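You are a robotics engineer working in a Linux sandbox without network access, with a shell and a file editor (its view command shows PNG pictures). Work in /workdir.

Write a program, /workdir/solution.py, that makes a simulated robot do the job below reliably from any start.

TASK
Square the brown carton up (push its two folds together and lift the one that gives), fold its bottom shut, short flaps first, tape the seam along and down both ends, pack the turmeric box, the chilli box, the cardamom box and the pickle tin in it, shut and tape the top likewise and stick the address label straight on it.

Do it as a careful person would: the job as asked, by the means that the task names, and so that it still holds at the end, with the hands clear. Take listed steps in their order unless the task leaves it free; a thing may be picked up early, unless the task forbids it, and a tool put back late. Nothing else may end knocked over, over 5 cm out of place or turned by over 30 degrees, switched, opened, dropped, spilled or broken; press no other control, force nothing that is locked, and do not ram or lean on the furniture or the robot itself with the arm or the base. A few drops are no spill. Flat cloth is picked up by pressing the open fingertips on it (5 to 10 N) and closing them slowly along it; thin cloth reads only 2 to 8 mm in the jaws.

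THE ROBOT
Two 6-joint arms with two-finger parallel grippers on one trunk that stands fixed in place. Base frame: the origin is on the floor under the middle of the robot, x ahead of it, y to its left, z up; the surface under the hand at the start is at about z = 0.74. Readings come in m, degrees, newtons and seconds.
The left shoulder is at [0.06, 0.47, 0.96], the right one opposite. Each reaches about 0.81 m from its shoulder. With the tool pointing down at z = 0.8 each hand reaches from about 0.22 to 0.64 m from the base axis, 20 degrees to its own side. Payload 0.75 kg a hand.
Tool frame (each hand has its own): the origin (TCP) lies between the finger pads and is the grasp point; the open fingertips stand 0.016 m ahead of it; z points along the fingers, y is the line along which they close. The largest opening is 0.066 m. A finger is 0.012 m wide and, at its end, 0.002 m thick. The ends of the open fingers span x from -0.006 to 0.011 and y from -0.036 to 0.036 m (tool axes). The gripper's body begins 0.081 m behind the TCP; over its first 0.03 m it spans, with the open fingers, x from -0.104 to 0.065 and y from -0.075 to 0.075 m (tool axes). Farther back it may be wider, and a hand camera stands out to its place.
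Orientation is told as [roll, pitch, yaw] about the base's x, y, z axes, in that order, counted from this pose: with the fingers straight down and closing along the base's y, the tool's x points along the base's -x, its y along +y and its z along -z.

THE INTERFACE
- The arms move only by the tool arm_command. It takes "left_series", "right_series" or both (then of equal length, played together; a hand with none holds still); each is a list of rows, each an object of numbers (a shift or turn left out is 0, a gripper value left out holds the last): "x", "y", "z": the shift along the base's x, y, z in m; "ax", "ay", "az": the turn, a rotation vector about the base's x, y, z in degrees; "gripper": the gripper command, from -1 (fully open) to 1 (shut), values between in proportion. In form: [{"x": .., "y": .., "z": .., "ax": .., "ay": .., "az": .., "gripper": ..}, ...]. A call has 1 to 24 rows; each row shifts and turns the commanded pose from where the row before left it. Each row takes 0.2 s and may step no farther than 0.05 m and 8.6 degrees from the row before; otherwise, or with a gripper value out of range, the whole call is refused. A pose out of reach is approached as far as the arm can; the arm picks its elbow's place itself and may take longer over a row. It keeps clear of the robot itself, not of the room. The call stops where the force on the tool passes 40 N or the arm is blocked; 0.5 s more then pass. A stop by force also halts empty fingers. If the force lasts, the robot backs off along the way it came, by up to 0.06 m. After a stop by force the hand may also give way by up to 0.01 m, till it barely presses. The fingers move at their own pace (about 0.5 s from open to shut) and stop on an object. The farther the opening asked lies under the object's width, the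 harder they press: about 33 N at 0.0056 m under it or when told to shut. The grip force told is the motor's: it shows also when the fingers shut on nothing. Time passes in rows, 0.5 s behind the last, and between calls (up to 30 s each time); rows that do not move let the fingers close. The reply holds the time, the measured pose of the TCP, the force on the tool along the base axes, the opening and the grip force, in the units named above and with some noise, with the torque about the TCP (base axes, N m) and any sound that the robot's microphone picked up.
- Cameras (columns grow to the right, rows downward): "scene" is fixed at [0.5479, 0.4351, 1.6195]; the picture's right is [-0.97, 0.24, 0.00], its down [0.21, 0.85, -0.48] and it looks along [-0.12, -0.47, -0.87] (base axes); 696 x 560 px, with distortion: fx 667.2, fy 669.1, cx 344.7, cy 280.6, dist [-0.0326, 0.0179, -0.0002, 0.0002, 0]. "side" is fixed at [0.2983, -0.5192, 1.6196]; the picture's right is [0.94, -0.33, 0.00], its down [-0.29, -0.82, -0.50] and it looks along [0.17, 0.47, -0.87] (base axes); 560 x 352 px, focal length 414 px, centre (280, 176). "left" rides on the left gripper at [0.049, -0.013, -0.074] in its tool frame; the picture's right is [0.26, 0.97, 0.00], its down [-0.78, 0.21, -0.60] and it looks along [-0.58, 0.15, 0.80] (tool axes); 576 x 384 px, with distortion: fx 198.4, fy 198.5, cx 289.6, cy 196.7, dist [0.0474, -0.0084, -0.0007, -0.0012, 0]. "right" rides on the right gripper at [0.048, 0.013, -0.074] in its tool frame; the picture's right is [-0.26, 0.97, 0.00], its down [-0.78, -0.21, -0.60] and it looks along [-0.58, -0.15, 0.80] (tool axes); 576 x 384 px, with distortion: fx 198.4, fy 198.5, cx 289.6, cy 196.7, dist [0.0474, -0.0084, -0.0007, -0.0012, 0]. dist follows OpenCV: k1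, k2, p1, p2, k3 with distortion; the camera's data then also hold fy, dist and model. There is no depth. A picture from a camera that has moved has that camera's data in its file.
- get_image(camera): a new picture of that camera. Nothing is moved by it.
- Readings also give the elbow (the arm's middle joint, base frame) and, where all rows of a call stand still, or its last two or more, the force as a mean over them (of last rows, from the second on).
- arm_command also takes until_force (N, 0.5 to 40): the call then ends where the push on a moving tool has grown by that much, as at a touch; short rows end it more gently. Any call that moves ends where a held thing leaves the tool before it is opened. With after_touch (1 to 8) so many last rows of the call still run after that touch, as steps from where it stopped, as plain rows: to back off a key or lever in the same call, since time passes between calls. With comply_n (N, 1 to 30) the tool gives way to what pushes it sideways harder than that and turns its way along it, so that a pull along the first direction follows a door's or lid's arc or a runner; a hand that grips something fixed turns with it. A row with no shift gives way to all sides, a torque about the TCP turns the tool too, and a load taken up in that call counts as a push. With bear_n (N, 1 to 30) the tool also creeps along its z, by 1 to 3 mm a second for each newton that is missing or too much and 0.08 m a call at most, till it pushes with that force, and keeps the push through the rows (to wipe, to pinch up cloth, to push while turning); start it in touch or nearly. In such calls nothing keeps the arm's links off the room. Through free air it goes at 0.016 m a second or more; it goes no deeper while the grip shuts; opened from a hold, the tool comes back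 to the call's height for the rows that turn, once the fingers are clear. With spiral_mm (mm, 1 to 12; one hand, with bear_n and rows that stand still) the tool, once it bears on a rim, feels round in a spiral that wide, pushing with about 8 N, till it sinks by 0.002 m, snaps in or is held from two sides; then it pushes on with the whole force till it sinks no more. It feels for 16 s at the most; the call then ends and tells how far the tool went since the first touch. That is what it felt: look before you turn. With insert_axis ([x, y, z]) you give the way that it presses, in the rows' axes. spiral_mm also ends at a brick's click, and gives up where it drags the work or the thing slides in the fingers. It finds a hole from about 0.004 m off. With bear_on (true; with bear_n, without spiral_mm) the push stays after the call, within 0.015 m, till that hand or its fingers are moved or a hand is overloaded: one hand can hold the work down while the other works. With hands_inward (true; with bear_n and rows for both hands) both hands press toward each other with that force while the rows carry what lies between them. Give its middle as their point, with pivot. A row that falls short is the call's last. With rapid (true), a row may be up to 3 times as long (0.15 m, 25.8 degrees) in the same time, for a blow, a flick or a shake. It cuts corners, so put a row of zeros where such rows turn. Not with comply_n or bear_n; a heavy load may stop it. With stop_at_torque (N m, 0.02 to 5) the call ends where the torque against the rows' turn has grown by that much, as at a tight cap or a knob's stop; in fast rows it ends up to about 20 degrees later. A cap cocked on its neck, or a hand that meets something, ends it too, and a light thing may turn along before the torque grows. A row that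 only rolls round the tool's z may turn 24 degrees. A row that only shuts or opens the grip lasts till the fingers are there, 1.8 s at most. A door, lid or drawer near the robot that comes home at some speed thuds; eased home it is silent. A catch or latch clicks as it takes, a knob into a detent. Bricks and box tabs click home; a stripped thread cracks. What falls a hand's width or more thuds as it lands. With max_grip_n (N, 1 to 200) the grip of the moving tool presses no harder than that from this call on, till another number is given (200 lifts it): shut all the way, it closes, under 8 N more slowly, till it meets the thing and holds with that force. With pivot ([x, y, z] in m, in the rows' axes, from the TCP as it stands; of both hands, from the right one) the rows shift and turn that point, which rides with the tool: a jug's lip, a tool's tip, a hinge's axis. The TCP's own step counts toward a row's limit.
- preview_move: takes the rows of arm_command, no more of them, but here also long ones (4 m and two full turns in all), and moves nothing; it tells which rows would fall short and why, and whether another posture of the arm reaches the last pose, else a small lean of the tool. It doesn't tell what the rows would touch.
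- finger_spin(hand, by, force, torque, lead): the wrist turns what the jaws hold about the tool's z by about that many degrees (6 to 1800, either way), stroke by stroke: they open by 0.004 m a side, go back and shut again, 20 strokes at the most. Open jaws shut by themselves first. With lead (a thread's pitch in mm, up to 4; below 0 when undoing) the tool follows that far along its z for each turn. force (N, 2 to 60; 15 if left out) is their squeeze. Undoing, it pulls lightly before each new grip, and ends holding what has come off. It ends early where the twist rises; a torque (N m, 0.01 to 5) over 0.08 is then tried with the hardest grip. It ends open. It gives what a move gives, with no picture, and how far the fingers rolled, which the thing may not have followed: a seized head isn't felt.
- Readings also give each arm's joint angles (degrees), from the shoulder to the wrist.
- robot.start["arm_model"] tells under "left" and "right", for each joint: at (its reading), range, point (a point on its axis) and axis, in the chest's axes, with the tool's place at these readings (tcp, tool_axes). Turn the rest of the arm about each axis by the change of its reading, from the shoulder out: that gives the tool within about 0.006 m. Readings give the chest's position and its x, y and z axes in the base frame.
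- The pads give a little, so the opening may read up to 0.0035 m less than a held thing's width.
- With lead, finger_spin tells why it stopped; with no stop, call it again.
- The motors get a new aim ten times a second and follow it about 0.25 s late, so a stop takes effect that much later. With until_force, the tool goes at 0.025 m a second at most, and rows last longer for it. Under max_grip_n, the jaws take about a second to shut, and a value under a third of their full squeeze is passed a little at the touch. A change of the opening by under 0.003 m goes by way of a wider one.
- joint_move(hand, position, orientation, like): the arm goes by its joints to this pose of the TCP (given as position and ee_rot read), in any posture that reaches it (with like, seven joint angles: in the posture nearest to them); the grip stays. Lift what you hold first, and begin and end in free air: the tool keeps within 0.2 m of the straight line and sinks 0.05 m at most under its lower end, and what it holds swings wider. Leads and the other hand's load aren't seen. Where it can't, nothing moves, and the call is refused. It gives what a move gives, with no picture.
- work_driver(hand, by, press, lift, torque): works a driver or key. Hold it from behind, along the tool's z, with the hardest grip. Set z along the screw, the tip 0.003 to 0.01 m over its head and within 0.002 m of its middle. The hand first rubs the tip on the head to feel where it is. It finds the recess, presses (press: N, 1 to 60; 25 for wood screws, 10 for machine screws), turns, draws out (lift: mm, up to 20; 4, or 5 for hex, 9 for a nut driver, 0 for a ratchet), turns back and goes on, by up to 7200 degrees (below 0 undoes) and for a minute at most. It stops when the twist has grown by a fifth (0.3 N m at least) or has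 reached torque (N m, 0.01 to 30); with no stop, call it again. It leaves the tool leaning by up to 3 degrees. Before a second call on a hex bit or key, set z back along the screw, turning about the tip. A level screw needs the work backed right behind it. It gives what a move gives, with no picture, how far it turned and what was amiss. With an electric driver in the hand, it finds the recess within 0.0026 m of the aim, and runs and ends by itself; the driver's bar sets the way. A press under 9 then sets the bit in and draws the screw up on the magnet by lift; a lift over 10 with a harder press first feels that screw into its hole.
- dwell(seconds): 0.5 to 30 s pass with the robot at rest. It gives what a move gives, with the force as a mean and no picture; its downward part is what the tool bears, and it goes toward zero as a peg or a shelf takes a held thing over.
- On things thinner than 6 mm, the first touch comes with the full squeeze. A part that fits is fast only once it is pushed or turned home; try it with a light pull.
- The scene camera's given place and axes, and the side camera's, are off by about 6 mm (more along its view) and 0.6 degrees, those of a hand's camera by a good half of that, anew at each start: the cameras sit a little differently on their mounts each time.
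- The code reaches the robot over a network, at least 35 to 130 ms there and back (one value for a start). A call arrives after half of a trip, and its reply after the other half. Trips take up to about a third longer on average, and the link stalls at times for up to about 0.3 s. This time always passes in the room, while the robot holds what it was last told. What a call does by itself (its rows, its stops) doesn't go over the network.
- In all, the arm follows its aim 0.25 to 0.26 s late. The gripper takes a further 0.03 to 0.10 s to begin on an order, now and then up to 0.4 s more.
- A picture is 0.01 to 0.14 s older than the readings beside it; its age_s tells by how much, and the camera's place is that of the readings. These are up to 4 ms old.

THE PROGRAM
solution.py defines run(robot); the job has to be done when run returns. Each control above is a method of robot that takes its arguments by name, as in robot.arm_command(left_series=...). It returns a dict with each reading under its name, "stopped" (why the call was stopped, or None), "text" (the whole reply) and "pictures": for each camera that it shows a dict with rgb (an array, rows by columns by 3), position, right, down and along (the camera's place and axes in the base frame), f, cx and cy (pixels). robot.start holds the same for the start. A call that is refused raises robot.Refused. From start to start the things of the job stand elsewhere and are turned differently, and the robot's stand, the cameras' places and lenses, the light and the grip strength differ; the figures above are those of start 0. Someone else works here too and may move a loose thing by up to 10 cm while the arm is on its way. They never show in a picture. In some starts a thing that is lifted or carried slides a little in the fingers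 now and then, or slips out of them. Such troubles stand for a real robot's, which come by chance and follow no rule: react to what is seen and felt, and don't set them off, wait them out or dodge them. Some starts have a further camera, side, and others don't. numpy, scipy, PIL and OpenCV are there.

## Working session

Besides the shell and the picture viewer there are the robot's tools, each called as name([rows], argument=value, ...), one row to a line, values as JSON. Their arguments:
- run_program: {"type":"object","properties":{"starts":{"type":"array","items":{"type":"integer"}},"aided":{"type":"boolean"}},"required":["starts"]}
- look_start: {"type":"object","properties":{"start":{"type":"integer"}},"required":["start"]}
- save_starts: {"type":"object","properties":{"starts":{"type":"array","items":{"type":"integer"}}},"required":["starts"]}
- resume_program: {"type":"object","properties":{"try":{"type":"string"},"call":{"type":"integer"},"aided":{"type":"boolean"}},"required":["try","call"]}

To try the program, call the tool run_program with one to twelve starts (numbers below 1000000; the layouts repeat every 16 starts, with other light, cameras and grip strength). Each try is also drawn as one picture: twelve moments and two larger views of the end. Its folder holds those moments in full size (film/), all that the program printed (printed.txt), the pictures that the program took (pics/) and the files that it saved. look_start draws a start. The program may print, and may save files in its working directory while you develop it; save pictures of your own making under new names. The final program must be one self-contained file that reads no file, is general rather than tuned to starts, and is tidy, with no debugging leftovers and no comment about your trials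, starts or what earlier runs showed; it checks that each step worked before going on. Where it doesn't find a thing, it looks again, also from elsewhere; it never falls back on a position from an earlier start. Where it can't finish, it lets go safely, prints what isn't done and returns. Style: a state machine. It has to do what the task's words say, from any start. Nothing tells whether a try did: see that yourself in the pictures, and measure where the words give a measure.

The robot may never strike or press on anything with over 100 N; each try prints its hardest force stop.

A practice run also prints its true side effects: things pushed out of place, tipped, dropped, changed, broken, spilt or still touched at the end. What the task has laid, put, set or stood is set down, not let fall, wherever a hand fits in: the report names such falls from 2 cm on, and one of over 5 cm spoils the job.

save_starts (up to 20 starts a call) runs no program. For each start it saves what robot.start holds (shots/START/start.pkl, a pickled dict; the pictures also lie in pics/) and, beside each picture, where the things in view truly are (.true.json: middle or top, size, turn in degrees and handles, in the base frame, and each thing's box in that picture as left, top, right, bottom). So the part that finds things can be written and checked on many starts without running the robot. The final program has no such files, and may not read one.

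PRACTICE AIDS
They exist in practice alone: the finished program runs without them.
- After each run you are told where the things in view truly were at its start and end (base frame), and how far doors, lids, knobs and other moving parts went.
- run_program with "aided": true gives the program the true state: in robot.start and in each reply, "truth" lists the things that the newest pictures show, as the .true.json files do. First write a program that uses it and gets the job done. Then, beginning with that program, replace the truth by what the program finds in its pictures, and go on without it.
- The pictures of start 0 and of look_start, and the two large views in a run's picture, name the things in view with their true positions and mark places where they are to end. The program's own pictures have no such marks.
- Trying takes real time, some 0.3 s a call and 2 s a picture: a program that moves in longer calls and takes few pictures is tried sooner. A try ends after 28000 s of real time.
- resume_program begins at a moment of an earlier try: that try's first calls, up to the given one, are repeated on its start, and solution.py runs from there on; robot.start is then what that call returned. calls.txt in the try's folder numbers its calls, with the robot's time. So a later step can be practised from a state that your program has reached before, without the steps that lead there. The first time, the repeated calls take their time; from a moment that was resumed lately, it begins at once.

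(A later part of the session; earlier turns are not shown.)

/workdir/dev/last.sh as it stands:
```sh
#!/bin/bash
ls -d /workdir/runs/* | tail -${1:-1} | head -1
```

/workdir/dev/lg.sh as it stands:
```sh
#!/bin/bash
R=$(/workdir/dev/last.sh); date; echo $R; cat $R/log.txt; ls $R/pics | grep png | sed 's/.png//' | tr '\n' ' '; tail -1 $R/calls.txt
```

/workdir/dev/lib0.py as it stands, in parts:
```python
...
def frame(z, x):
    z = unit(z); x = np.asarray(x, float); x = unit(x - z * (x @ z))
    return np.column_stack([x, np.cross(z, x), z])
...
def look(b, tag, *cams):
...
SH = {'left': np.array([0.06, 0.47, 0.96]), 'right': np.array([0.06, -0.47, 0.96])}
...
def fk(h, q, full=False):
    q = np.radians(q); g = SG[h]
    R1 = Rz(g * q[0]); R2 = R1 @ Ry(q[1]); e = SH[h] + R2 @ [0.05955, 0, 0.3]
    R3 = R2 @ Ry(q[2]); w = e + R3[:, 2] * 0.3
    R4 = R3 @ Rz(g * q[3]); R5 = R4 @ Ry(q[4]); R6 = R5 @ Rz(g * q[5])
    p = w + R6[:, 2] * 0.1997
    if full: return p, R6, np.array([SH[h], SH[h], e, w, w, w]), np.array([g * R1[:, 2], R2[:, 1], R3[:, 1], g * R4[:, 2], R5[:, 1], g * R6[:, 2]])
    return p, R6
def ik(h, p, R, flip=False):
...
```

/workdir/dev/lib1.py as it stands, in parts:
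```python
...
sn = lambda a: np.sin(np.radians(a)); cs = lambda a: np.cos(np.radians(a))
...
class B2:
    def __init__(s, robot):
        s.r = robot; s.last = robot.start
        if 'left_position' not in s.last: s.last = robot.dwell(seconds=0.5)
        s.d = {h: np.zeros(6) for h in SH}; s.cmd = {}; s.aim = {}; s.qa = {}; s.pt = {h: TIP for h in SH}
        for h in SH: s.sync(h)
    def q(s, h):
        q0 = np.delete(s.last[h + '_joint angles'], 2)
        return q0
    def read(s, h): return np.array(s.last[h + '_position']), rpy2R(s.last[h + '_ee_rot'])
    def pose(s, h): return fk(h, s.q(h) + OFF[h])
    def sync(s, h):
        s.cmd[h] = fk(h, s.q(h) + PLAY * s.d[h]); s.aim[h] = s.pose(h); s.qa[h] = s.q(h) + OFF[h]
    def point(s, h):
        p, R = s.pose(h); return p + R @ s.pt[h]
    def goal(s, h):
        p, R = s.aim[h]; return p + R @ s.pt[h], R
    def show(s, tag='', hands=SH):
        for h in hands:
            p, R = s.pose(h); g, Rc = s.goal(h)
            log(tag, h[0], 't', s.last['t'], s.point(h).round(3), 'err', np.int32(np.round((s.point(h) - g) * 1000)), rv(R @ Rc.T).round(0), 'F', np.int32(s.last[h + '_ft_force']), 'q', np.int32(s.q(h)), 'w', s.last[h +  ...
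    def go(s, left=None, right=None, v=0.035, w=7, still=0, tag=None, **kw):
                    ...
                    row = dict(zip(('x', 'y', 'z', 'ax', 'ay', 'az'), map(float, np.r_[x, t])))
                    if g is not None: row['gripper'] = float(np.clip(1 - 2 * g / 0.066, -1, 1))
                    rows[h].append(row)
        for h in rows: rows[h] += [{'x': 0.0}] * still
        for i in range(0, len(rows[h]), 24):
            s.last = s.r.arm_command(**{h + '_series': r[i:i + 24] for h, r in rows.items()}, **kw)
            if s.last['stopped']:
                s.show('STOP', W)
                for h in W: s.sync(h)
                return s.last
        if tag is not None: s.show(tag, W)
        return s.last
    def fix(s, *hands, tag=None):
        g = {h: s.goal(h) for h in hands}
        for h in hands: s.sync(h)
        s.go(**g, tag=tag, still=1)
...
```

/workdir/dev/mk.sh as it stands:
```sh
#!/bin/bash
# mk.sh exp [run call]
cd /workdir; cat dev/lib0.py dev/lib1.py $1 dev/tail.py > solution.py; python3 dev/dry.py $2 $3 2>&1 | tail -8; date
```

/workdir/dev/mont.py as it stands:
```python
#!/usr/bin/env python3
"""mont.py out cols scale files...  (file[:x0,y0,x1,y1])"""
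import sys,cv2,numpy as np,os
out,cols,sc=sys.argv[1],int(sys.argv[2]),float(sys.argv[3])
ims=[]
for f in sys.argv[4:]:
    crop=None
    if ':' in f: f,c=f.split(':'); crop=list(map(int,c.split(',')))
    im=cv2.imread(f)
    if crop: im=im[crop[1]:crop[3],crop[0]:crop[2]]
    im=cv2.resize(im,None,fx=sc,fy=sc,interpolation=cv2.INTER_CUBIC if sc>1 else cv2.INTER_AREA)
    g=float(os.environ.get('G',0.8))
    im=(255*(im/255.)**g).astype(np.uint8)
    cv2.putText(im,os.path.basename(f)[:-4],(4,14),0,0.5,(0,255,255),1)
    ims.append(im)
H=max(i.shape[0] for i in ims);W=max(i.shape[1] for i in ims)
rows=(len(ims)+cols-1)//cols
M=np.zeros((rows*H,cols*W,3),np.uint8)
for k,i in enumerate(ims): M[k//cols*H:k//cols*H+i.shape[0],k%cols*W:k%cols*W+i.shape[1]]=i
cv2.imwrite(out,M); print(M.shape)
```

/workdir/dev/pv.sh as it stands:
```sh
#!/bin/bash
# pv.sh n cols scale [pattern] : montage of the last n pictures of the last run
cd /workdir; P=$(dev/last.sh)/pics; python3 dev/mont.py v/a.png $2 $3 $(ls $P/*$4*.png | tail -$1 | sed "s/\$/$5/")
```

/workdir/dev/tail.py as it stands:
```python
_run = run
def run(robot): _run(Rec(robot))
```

View /workdir/v/a.png

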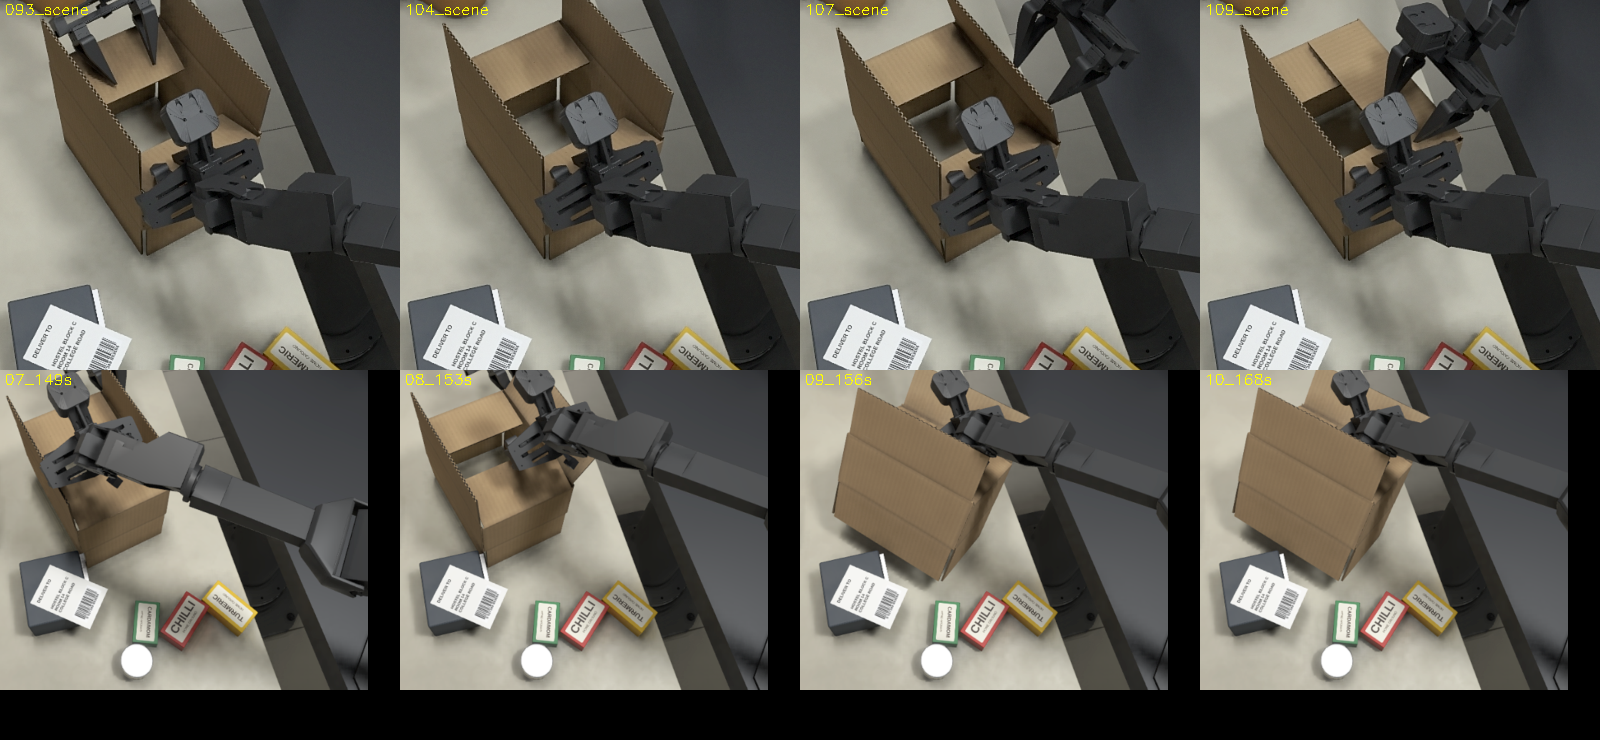

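```bash
cd /workdir && sed -n 67,73p runs/020_start0/calls.txt | tr '\n' ';'
cat > dev/e15.py <<'E'
def run(robot):
    b = B2(robot); Z=np.array([0,0,1.])
    psi=18; S=np.array([-sn(psi),cs(psi),0]); T=np.array([cs(psi),sn(psi),0])
    C=np.array([.33,-.108,.876])+.087*T+.047*Z
    P=lambda s,t,z: C+s*S+t*T+z*Z
    RL=lambda a: frame(-S*sn(a)-Z*cs(a),S-Z)
    RR=lambda a: frame(T*sn(a)-Z*cs(a),-T-Z)
    b.go(left=[(P(.07,0,.03),None),(P(.095,0,.05),None,.025),(P(.1,-.04,.035),None),(P(.092,-.04,.015),None),(P(.088,-.04,-.005),None),(P(.09,-.04,-.022),None)],v=.012,tag='hold')
    b.go(right=[(P(-.07,0,.03),None),(P(-.1,0,.12),None,.066),(P(-.12,.015,.12),RR(15)),(P(-.12,.015,.04),None)])
    b.go(right=[(P(-.118,.015,0),None),(P(-.12,.015,-.03),None)],v=.01,tag='in')
    b.go(right=(None,None,.0),tag='pinch')
    b.go(right=(None,None,.066)); b.go(right=(P(-.116,.015,.12),None)); look(b,'up','scene')
    def gp(e,g,a,back=0,gam=55):
        rad=-g*T*sn(a)+Z*cs(a); z=-e*S*sn(gam)-rad*cs(gam)
        return P(e*.088,g*.087,.004)+.055*rad-back*z, frame(z,-rad)
    b.go(right=[(P(-.17,.05,.13),None),gp(-1,1,0,.06)+(.04,)]); b.go(right=gp(-1,1,0),v=.015); b.go(right=(None,None,0),tag='gripK')
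    b.go(right=[gp(-1,1,a) for a in range(5,66,6)],tag='K'); look(b,'K','scene')
    b.go(left=[(P(.10,-.04,.0),None),(P(.13,-.04,.03),None),(P(.16,-.04,.07),None,.04),gp(1,-1,0,.06)],v=.02); b.go(left=gp(1,-1,0),v=.015); b.go(left=(None,None,0),tag='gripF')
    b.go(left=[gp(1,-1,a) for a in range(5,72,6)],tag='F'); look(b,'F','scene')
    b.go(left=[gp(1,-1,a) for a in range(65,31,-6)]); b.go(left=(None,None,.03)); b.go(left=gp(1,-1,35,.06)); look(b,'Frel','scene')
    b.go(left=[(P(.15,-.1,.11),RL(40),.066),(P(.04,-.11,.10),None),(P(.04,-.11,.06),None)])
    b.go(left=[(P(.04,-.08,.058),None),(P(.04,-.05,.048),None),(P(.04,0,.048),None),(P(.04,0,.028),None)],v=.01,tag='sweep'); look(b,'sweep','scene')
    b.go(right=(None,None,.016)); b.go(right=gp(-1,1,65,.06),v=.015); look(b,'Krel','scene')
    b.go(left=(P(.04,0,-.002),None),v=.01,tag='k2'); look(b,'end','scene')
E
dev/mk.sh dev/e15.py 020 70
```

```text
67 101.3 s get_image;68 106.8 s arm_command;69 108.3 s arm_command;70 112.1 s arm_command;71 112.2 s get_image;72 116.2 s arm_command;73 116.2 s get_image;   LIMIT/JUMP right [ 18.  21. 107.  90.  55. 179.]
 dry ok
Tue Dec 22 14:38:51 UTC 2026
```

```bash
cd /workdir && cat > /tmp/t.py <<'E'
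import os; os.chdir('/tmp'); exec(open('/workdir/dev/lib0.py').read()+open('/workdir/dev/lib1.py').read())
Z=np.array([0,0,1.])
for psi,Y,H in ((18,-.08,.923),(40,-.08,.923),(30,-.08,.84)):
  S=np.array([-sn(psi),cs(psi),0]); T=np.array([cs(psi),sn(psi),0]); C=np.array([.41,Y,H]); P=lambda s,t,z: C+s*S+t*T+z*Z
  for h,e,g in (('right',-1,1),('left',1,-1),('right',-1,-1),('left',1,1)):
   for cam in (1,-1):
    o=[]
    for a in (0,65):
        rad=-g*T*sn(a)+Z*cs(a); z=-e*S*sn(55)-rad*cs(55); R=frame(z,-rad*cam); q=ik(h,P(e*.088,g*.087,.004)+.055*rad-.016*z,R)
        o.append(None if q is None else np.int32(q))
    print(psi,H,h,g,cam,*o)
E
python3 /tmp/t.py
```

```text
18 0.923 right 1 1 [ 17  41  56  55  85 -96] [ 17  21 113 103  57 155]
18 0.923 right 1 -1 [17 41 56 55 85 83] [ 17  21 113 103  57 -24]
18 0.923 left -1 1 [ 60   9 108  51  12 -57] [ 39  30  98  94  62 -57]
18 0.923 left -1 -1 [ 60   9 108  51  12 122] [ 39  30  98  94  62 122]
18 0.923 right -1 1 [  17    8  110   58   74 -113] [ 17  45  69  61 111 -55]
18 0.923 right -1 -1 [ 17   8 110  58  74  66] [ 17  45  69  61 111 124]
18 0.923 left 1 1 [ 37  21  90  58  32 -75] [  58   21  113 -147   35   87]
18 0.923 left 1 -1 [ 37  21  90  58  32 104] [  58   21  113 -147   35  -92]
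40 0.923 right 1 1 None [ 16  37  84  82  74 170]
40 0.923 right 1 -1 None [16 37 84 82 74 -9]
40 0.923 left -1 1 [ 74  17  97 -57  23  69] [ 51  22 112 130  40 -76]
40 0.923 left -1 -1 [  74   17   97  -57   23 -110] [ 51  22 112 130  40 103]
40 0.923 right -1 1 [  16   26   81   49   97 -119] None
40 0.923 right -1 -1 [16 26 81 49 97 60] None
40 0.923 left 1 1 [ 49  10 106   1   7  -1] [  72   26  104 -102   54   61]
40 0.923 left 1 -1 [ 49  10 106   1   7 178] [  72   26  104 -102   54 -118]
30 0.84 right 1 1 [ 20  63  30  54  95 -98] [ 16  40  98  95  67 152]
30 0.84 right 1 -1 [20 63 30 54 95 81] [ 16  40  98  95  67 -27]
30 0.84 left -1 1 [  68   21  109 -127    8  132] [ 45  36 108 119  54 -79]
30 0.84 left -1 -1 [  68   21  109 -127    8  -47] [ 45  36 108 119  54 100]
30 0.84 right -1 1 [  16   25  101   54   79 -128] [ 19  67  42  57 122 -55]
30 0.84 right -1 -1 [ 16  25 101  54  79  51] [ 19  67  42  57 122 124]
30 0.84 left 1 1 [  43   22  106  103   13 -113] [  66   35  110 -128   51   84]
30 0.84 left 1 -1 [ 43  22 106 103  13  66] [  66   35  110 -128   51  -95]
```

```bash
cd /workdir && sed -i 's/frame(z,-rad)/frame(z,-rad*e)/; s/gam=55):/gam=55):\n        gam=55 if e<0 else 45/' dev/e15.py && dev/mk.sh dev/e15.py 020 70
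```

```text
near stretch right [ 0.5236 -0.2194  1.0445]
near stretch right [ 0.5255 -0.2175  1.0408]
near stretch right [ 0.5273 -0.2156  1.037 ]
near stretch right [ 0.5267 -0.2141  1.0449]
near stretch right [ 0.528  -0.2121  1.0412]
 dry ok
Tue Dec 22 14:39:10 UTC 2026
```

resume_program(try="020_start0", call=70, aided=true)

```text
start 0: the program ran to its end; ended at 159 s after 29 calls; force stops 0; side effects: pa carton front bottom is still touched; picture: runs/022_start0/film.png
truly, at the start (base frame, m): brown carton middle [0.446, -0.085, 0.742], turned -90.0 degrees; turmeric box middle [0.313, 0.108, 0.757], turned -90.0 degrees; brown carton inside top [0.401, -0.085, 0.828], turned -90.0 degrees; chilli box middle [0.371, 0.229, 0.757], turned -142.0 degrees; cardamom box middle [0.453, 0.101, 0.755], turned 70.0 degrees; pickle tin middle [0.473, 0.26, 0.761], turned 174.0 degrees; address label middle [0.566, 0.165, 0.815], turned -90.0 degrees; brown carton left bottom flap middle [0.356, -0.05, 0.749], turned to 0.0 degrees (shut 90.0, open 0.0); brown carton front bottom flap middle [0.352, -0.085, 0.742], turned to 0.0 degrees (shut 90.0, open 0.0); brown carton left wall middle [0.446, -0.05, 0.749], turned to 2.0 degrees (shut 90.0, open 0.0); brown carton back bottom flap middle [0.352, -0.255, 0.752], turned to 0.0 degrees (shut 90.0, open 0.0); brown carton back wall middle [0.446, -0.255, 0.752], turned to 178.0 degrees (shut 90.0, open 0.0); brown carton left top flap middle [0.536, -0.05, 0.749], turned to 0.0 degrees (shut 90.0, open 0.0); brown carton front top flap middle [0.54, -0.085, 0.742], turned to 0.0 degrees (shut 90.0, open 0.0); brown carton back top flap middle [0.54, -0.255, 0.752], turned to 0.0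 degrees (shut 90.0, open 0.0); label feeder middle [0.592, 0.165, 0.777], turned -90.0 degrees
truly, at the end (base frame, m): brown carton middle [0.378, -0.018, 0.876], turned -87.0 degrees; turmeric box middle [0.294, 0.26, 0.757], turned -56.0 degrees; brown carton inside top [0.464, -0.014, 0.921], turned -87.0 degrees; chilli box middle [0.38, 0.263, 0.757], turned -139.0 degrees; cardamom box middle [0.448, 0.252, 0.755], turned 71.0 degrees; pickle tin middle [0.483, 0.314, 0.761], turned 155.0 degrees; address label middle [0.573, 0.188, 0.815], turned -127.0 degrees; brown carton front bottom flap middle [0.378, -0.018, 0.97], turned to 1.1 degrees (shut 90.0, open 0.0); brown carton right bottom flap middle [0.47, -0.095, 0.923], turned to 90.1 degrees (shut 90.0, open 0.0); brown carton left bottom flap middle [0.459, 0.064, 0.935], turned to 73.0 degrees (shut 90.0, open 0.0); brown carton back bottom flap middle [0.552, -0.015, 0.97], turned to -1.2 degrees (shut 90.0, open 0.0); brown carton right wall middle [0.471, -0.138, 0.876], turned to 88.0 degrees (shut 90.0, open 0.0); brown carton back wall middle [0.551, -0.015, 0.876], turned to 92.0 degrees (shut 90.0, open 0.0); brown carton left wall middle [0.459, 0.105, 0.876], turned to 88.0 degrees (shut 90.0, open 0.0); brown carton front top flap middle [0.372, -0.018, 0.782], turned to -7.3 degrees (shut 90.0, open 0.0); brown carton right top flap middle [0.471, -0.138, 0.786], turned to 0.0 degrees (shut 90.0, open 0.0)
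truly, parts that move: brown carton left bottom flap turns from 90 (shut) to 0 (open) degrees: 0 at the start, -1.7 to 122.6 on the way, 73 at the end; brown carton front bottom flap turns from 90 (shut) to 0 (open) degrees: 0 at the start, -1.6 to 2.5 on the way, 1.1 at the end; brown carton left wall turns from 90 (shut) to 0 (open) degrees: 2 at the start, 2 to 135 on the way, 88 at the end; brown carton back bottom flap turns from 90 (shut) to 0 (open) degrees: 0 at the start, -7.4 to 0 on the way, -1.2 at the end; brown carton back wall turns from 90 (shut) to 0 (open) degrees: 178 at the start, 45 to 178 on the way, 92 at the end; brown carton left top flap turns from 90 (shut) to 0 (open) degrees: 0 at the start, -0.5 to 0 on the way, -0.5 at the end; brown carton front top flap turns from 90 (shut) to 0 (open) degrees: 0 at the start, -7.3 to 1.4 on the way, -7.3 at the end; brown carton back top flap turns from 90 (shut) to 0 (open) degrees: 0 at the start, 0 to 0 on the way, 0 at the end
```

```bash
cd /workdir && dev/lg.sh; dev/pv.sh 6 3 1.2 scene :180,60,620,430
```

```text
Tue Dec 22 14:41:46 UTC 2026
/workdir/runs/022_start0
hold l t 116.2 [ 0.348 -0.014  0.911] err [ 1 -6 10] [-1. -1. -0.] F [ 1 -2 16] q [ 51  21 103  72  20 -79] w 0.0253  
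in r t 123.5 [ 0.464 -0.191  0.884] err [ 0 -1 -9] [-1.  0.  0.] F [0 2 5] q [ 37  22  90 -10  55  25] w 0.0661  
pinch r t 124.7 [ 0.463 -0.191  0.881] err [ -1   0 -12] [-1.  1.  0.] F [-1  0  5] q [38 22 91 -9 55 25] w 0.0083  
LOOK up  bbf=0 bw=91 fbf=0 ftf=0 lbf=118 ltf=0 lw=88 rbf=90 rw=88 | brown carton [0.328, -0.109, 0.876] yaw -71.0 tilt 90 
gripK r t 133.0 [ 0.509 -0.163  0.969] err [-13 -25 -13] [-18. -31.  40.] F [-12  -7  -4] q [ 25  46  36  21 103  57] w 0.0002  
K r t 135.8 [ 0.468 -0.189  0.944] err [ -7 -35  -6] [-37. -35.  -8.] F [0 0 2] q [ 28   6 124 120  21 -72] w 0.0002  
LOOK K  bw=92 fbf=0 ftf=0 lbf=122 ltf=0 lw=87 rbf=90 rtf=0 rw=87 | brown carton [0.327, -0.098, 0.885] yaw -70.0 tilt 90 
gripF l t 141.4 [ 0.302 -0.021  0.964] err [ -1   4 -18] [2. 1. 0.] F [-4  5  0] q [ 59  14  97  20  30 -22] w 0.0001  
F l t 144.4 [ 0.365 -0.008  0.982] err [13  0 37] [-4. -5.  1.] F [-6  6 30] q [ 34  35  82  88  77 -45] w 0.0001  
LOOK F  bbf=-7 bw=91 fbf=-1 lbf=96 ltf=0 lw=88 rbf=90 rtf=0 rw=88 | brown carton [0.327, -0.067, 0.891] yaw -67.0 tilt 95 
LOOK Frel  bbf=-1 bw=92 fbf=-1 lbf=73 ltf=0 lw=87 rbf=90 rtf=0 rw=87 | brown carton [0.303, -0.051, 0.876] yaw -72.0 tilt 90 
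sweep l t 155.0 [ 0.403 -0.044  0.954] err [ 2 -1  3] [-0.  0.  0.] F [ 1 -1 15] q [ 50  29  74  23  42 -29] w 0.0661  
LOOK sweep  bbf=-1 bw=91 fbf=2 ftf=0 lbf=73 lw=88 rbf=90 rtf=0 rw=88 | brown carton [0.368, -0.018, 0.876] yaw -87.0 tilt 90 
LOOK Krel  bbf=-1 bw=91 fbf=2 ftf=0 lbf=73 lw=88 rbf=90 rtf=0 rw=88 | brown carton [0.368, -0.018, 0.876] yaw -87.0 tilt 90 
k2 l t 158.9 [ 0.412 -0.046  0.957] err [11 -3 36] [-3. -2.  1.] F [ 1  2 34] q [ 49  29  76  25  38 -32] w 0.0661  
LOOK end  bbf=-1 bw=92 fbf=1 ftf=-7 lbf=73 lw=88 rbf=90 rtf=0 rw=88 | brown carton [0.378, -0.018, 0.876] yaw -87.0 tilt 90 
099_scene 105_scene 111_scene 115_scene 118_scene 121_scene 123_scene 99 159.0 s get_image
(888, 1584, 3)
```

View /workdir/v/a.png

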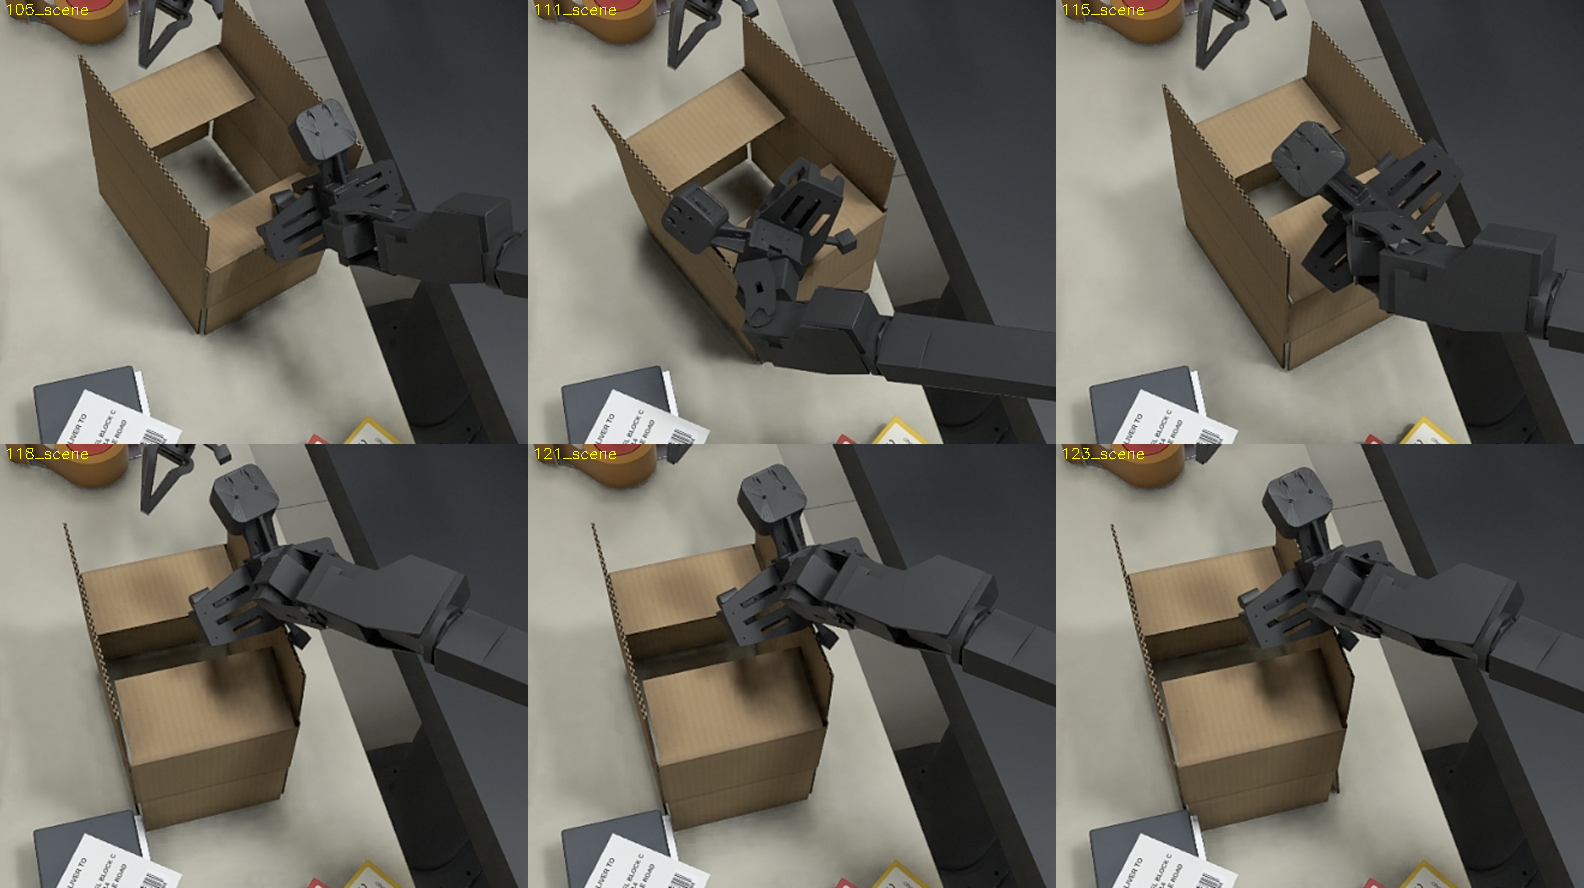

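```bash
cd /workdir && python3 - <<'E'
s=open('dev/lib1.py').read()
s=s.replace("""        for h in SH: s.sync(h)
""","""        for h in SH: s.sync(h)
        s.f = open('cmd.txt', 'w')
        if 'RESUME' in globals():
            for h in SH: s.d[h] = np.array(RESUME[h][2]); s.cmd[h] = (np.array(RESUME[h][0]), np.array(RESUME[h][1])); s.aim[h] = (np.array(RESUME[h][3]), np.array(RESUME[h][4])); s.pt[h] = np.array(RESUME[h][5])
    def save(s):
        print(json.dumps({'t': s.last['t'], **{h: [np.array(x).tolist() for x in (*s.cmd[h], s.d[h], *s.aim[h], s.pt[h])] for h in SH}}), file=s.f, flush=True)
    def J(s, h, *W):
        q0 = s.qa[h]; out = []; R = s.aim[h][1]
        for w in W:
            R = R if w[1] is None else w[1]; q = ik(h, np.array(w[0]) - R @ s.pt[h], R); assert q is not None, ('unreach', h, w[0])
            n = int(np.abs(q - q0).max() / 6) + 1
            for i in range(1, n + 1):
                p, Ri = fk(h, q0 + (q - q0) * i / n); out.append((p + Ri @ s.pt[h], Ri) + tuple(w[2:]))
            q0 = q
        return out
""")
s=s.replace("""                for h in W: s.sync(h)
                return s.last
""","""                for h in W: s.sync(h)
                s.save(); return s.last
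        s.save()
""")
open('dev/lib1.py','w').write(s)
s=open('dev/e15.py').read()
s=s.replace("    b.go(left=[(P(.07,0,.03),None),(P(.095,0,.05),None,.025),(P(.1,-.04,.035),None),","    b.go(left=[(P(.07,0,.04),None),(P(.095,0,.07),None,.025)]); b.fix('left')\n    b.go(left=[(P(.1,-.04,.035),None),")
s=s.replace("(P(-.12,.015,.04),None)])","(P(-.12,.015,.05),None)]); b.fix('right')")
s=s.replace("b.go(right=[(P(-.17,.05,.13),None),gp(-1,1,0,.06)+(.04,)]);","b.go(right=(P(-.17,.0,.12),None)); b.go(right=b.J('right',(gp(-1,1,0)[0]-.06*S,gp(-1,1,0)[1],.04)),tag='preK');")
open('dev/e15.py','w').write(s)
E
cat > dev/mk.sh <<'E'
#!/bin/bash
# mk.sh exp [run call]
cd /workdir; cat dev/lib0.py dev/lib1.py $1 dev/tail.py > solution.py
if [ -n "$2" ] && [ -f runs/$2*/cmd.txt ]; then python3 - $2 $3 >> solution.py <<'P'
import sys,glob,json
R=glob.glob('/workdir/runs/'+sys.argv[1]+'*')[0]
t=[float(l.split()[1]) for l in open(R+'/calls.txt') if l.split()[0]==sys.argv[2]][0]
print('RESUME =',[d for d in map(json.loads,open(R+'/cmd.txt')) if d['t']<=t+.11][-1])
P
fi
python3 dev/dry.py $2 $3 2>&1 | tail -8; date
E
dev/mk.sh dev/e15.py 020 70
```

```text
 dry ok
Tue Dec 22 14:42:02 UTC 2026
```

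resume_program(try="020_start0", call=70, aided=true)

```text
start 0: the program ran to its end; ended at 165 s after 33 calls; force stops 0; side effects: pa carton left bottom is still touched; pa carton back bottom is still touched; pa carton front bottom is still touched; picture: runs/023_start0/film.png
truly, at the start (base frame, m): brown carton middle [0.446, -0.085, 0.742], turned -90.0 degrees; turmeric box middle [0.313, 0.108, 0.757], turned -90.0 degrees; brown carton inside top [0.401, -0.085, 0.828], turned -90.0 degrees; chilli box middle [0.371, 0.229, 0.757], turned -142.0 degrees; cardamom box middle [0.453, 0.101, 0.755], turned 70.0 degrees; pickle tin middle [0.473, 0.26, 0.761], turned 174.0 degrees; address label middle [0.566, 0.165, 0.815], turned -90.0 degrees; brown carton left bottom flap middle [0.356, -0.05, 0.749], turned to 0.0 degrees (shut 90.0, open 0.0); brown carton front bottom flap middle [0.352, -0.085, 0.742], turned to 0.0 degrees (shut 90.0, open 0.0); brown carton left wall middle [0.446, -0.05, 0.749], turned to 2.0 degrees (shut 90.0, open 0.0); brown carton back bottom flap middle [0.352, -0.255, 0.752], turned to 0.0 degrees (shut 90.0, open 0.0); brown carton back wall middle [0.446, -0.255, 0.752], turned to 178.0 degrees (shut 90.0, open 0.0); brown carton left top flap middle [0.536, -0.05, 0.749], turned to 0.0 degrees (shut 90.0, open 0.0); brown carton front top flap middle [0.54, -0.085, 0.742], turned to 0.0 degrees (shut 90.0, open 0.0); brown carton back top flap middle [0.54, -0.255, 0.752], turned to 0.0 degrees (shut 90.0, open 0.0); label feeder middle [0.592, 0.165, 0.777], turned -90.0 degrees
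truly, at the end (base frame, m): brown carton middle [0.358, -0.091, 0.876], turned -104.0 degrees; turmeric box middle [0.294, 0.26, 0.757], turned -56.0 degrees; brown carton inside top [0.442, -0.112, 0.921], turned -104.0 degrees; chilli box middle [0.38, 0.263, 0.757], turned -139.0 degrees; cardamom box middle [0.448, 0.252, 0.755], turned 71.0 degrees; pickle tin middle [0.483, 0.314, 0.761], turned 155.0 degrees; address label middle [0.573, 0.188, 0.815], turned -127.0 degrees; brown carton front bottom flap middle [0.375, -0.095, 0.967], turned to 23.2 degrees (shut 90.0, open 0.0); brown carton left bottom flap middle [0.461, -0.036, 0.925], turned to 87.3 degrees (shut 90.0, open 0.0); brown carton right bottom flap middle [0.424, -0.189, 0.922], turned to 91.0 degrees (shut 90.0, open 0.0); brown carton back bottom flap middle [0.497, -0.128, 0.959], turned to 43.3 degrees (shut 90.0, open 0.0); brown carton right wall middle [0.413, -0.231, 0.876], turned to 89.1 degrees (shut 90.0, open 0.0); brown carton left wall middle [0.472, 0.005, 0.876], turned to 89.1 degrees (shut 90.0, open 0.0); brown carton back wall middle [0.526, -0.135, 0.876], turned to 90.9 degrees (shut 90.0, open 0.0); brown carton front top flap middle [0.356, -0.09, 0.783], turned to -3.0 degrees (shut 90.0, open 0.0); brown carton left top flap middle [0.472, 0.006, 0.786], turned to -0.5 degrees (shut 90.0, open 0.0)
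truly, parts that move: brown carton left bottom flap turns from 90 (shut) to 0 (open) degrees: 0 at the start, 0 to 118.2 on the way, 87.3 at the end; brown carton front bottom flap turns from 90 (shut) to 0 (open) degrees: 0 at the start, 0 to 58.3 on the way, 23.2 at the end; brown carton left wall turns from 90 (shut) to 0 (open) degrees: 2 at the start, 2 to 90.7 on the way, 89.1 at the end; brown carton back bottom flap turns from 90 (shut) to 0 (open) degrees: 0 at the start, -0.5 to 74.4 on the way, 43.3 at the end; brown carton back wall turns from 90 (shut) to 0 (open) degrees: 178 at the start, 89.3 to 178 on the way, 90.9 at the end; brown carton left top flap turns from 90 (shut) to 0 (open) degrees: 0 at the start, -0.5 to 0 on the way, -0.5 at the end; brown carton front top flap turns from 90 (shut) to 0 (open) degrees: 0 at the start, -3 to 0.3 on the way, -3 at the end; brown carton back top flap turns from 90 (shut) to 0 (open) degrees: 0 at the start, -0.2 to 2.9 on the way, 2.7 at the end
```

```bash
cd /workdir && dev/lg.sh; dev/pv.sh 6 3 1.0 scene :180,60,620,430
```

```text
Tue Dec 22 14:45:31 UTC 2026
/workdir/runs/023_start0
hold l t 117.4 [ 0.349 -0.01   0.914] err [ 2 -2 13] [-1. -1. -0.] F [ 0  0 10] q [ 51  20 104  73  20 -79] w 0.0253  
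in r t 126.0 [ 0.464 -0.188  0.899] err [0 3 6] [ 1. -1.  0.] F [1 1 6] q [37 20 90 -9 55 25] w 0.0658  
pinch r t 127.5 [ 0.464 -0.19   0.895] err [0 1 2] [ 0. -0.  0.] F [0 0 6] q [37 21 91 -9 55 25] w 0.0062  
LOOK up  bbf=0 bw=91 fbf=0 ftf=0 lbf=118 ltf=0 lw=89 rbf=91 rw=89 | brown carton [0.328, -0.108, 0.876] yaw -71.0 tilt 90 
preK r t 136.7 [ 0.54  -0.193  0.978] err [-1  2 -4] [-2.  1. -0.] F [-16  -4  -2] q [13 43 51 48 94 86] w 0.0395  
gripK r t 139.3 [ 0.523 -0.136  0.979] err [ 0  2 -3] [-2.  1. -0.] F [17  4  0] q [19 42 53 49 89 90] w 0.0025  
K r t 142.1 [ 0.476 -0.153  0.95 ] err [1 1 0] [-1.  2. -2.] F [2 1 3] q [ 19  21 112 100  57 -18] w 0.0026  
LOOK K  bbf=61 bw=89 fbf=0 lbf=118 ltf=0 lw=90 rbf=91 rtf=0 rw=90 | brown carton [0.323, -0.109, 0.876] yaw -73.0 tilt 90 
gripF l t 147.7 [ 0.302 -0.022  0.979] err [-1  2 -3] [ 1.  0. -0.] F [-6  9  0] q [ 59  12  97  19  30 -22] w 0.0025  
F l t 150.7 [ 0.354 -0.012  0.967] err [ 2 -4 22] [-2. -2.  1.] F [-5  4 14] q [ 35  36  84  87  76 -43] w 0.0034  
LOOK F  bbf=74 bw=90 fbf=58 lbf=88 ltf=0 lw=89 rbf=91 rtf=0 rw=89 | brown carton [0.324, -0.106, 0.893] yaw -74.0 tilt 95 
LOOK Frel  bbf=63 btf=2 bw=91 fbf=27 lbf=87 lw=88 rbf=91 rtf=0 rw=88 | brown carton [0.324, -0.1, 0.876] yaw -74.0 tilt 90 
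sweep l t 161.3 [ 0.388 -0.053  0.962] err [-12 -10  11] [-1. -0. -1.] F [-3  0 14] q [ 52  28  74  23  42 -29] w 0.0654  
LOOK sweep  bbf=64 bw=90 fbf=43 ftf=0 lbf=88 lw=89 rbf=91 rtf=0 rw=89 | brown carton [0.335, -0.099, 0.876] yaw -78.0 tilt 90 
LOOK Krel  bbf=40 bw=90 fbf=27 ftf=0 lbf=86 ltf=0 lw=89 rbf=91 rw=89 | brown carton [0.351, -0.087, 0.876] yaw -103.0 tilt 90 
k2 l t 165.2 [ 0.4   -0.044  0.931] err [ 0 -1 10] [-1. -1. -0.] F [ 0  0 13] q [ 50  30  78  24  37 -32] w 0.0659  
LOOK end  bbf=43 bw=90 fbf=23 ftf=-3 lbf=87 ltf=0 lw=89 rbf=91 rw=89 | brown carton [0.358, -0.091, 0.876] yaw -104.0 tilt 90 
104_scene 111_scene 117_scene 121_scene 124_scene 127_scene 129_scene 103 165.2 s get_image
(740, 1320, 3)
```

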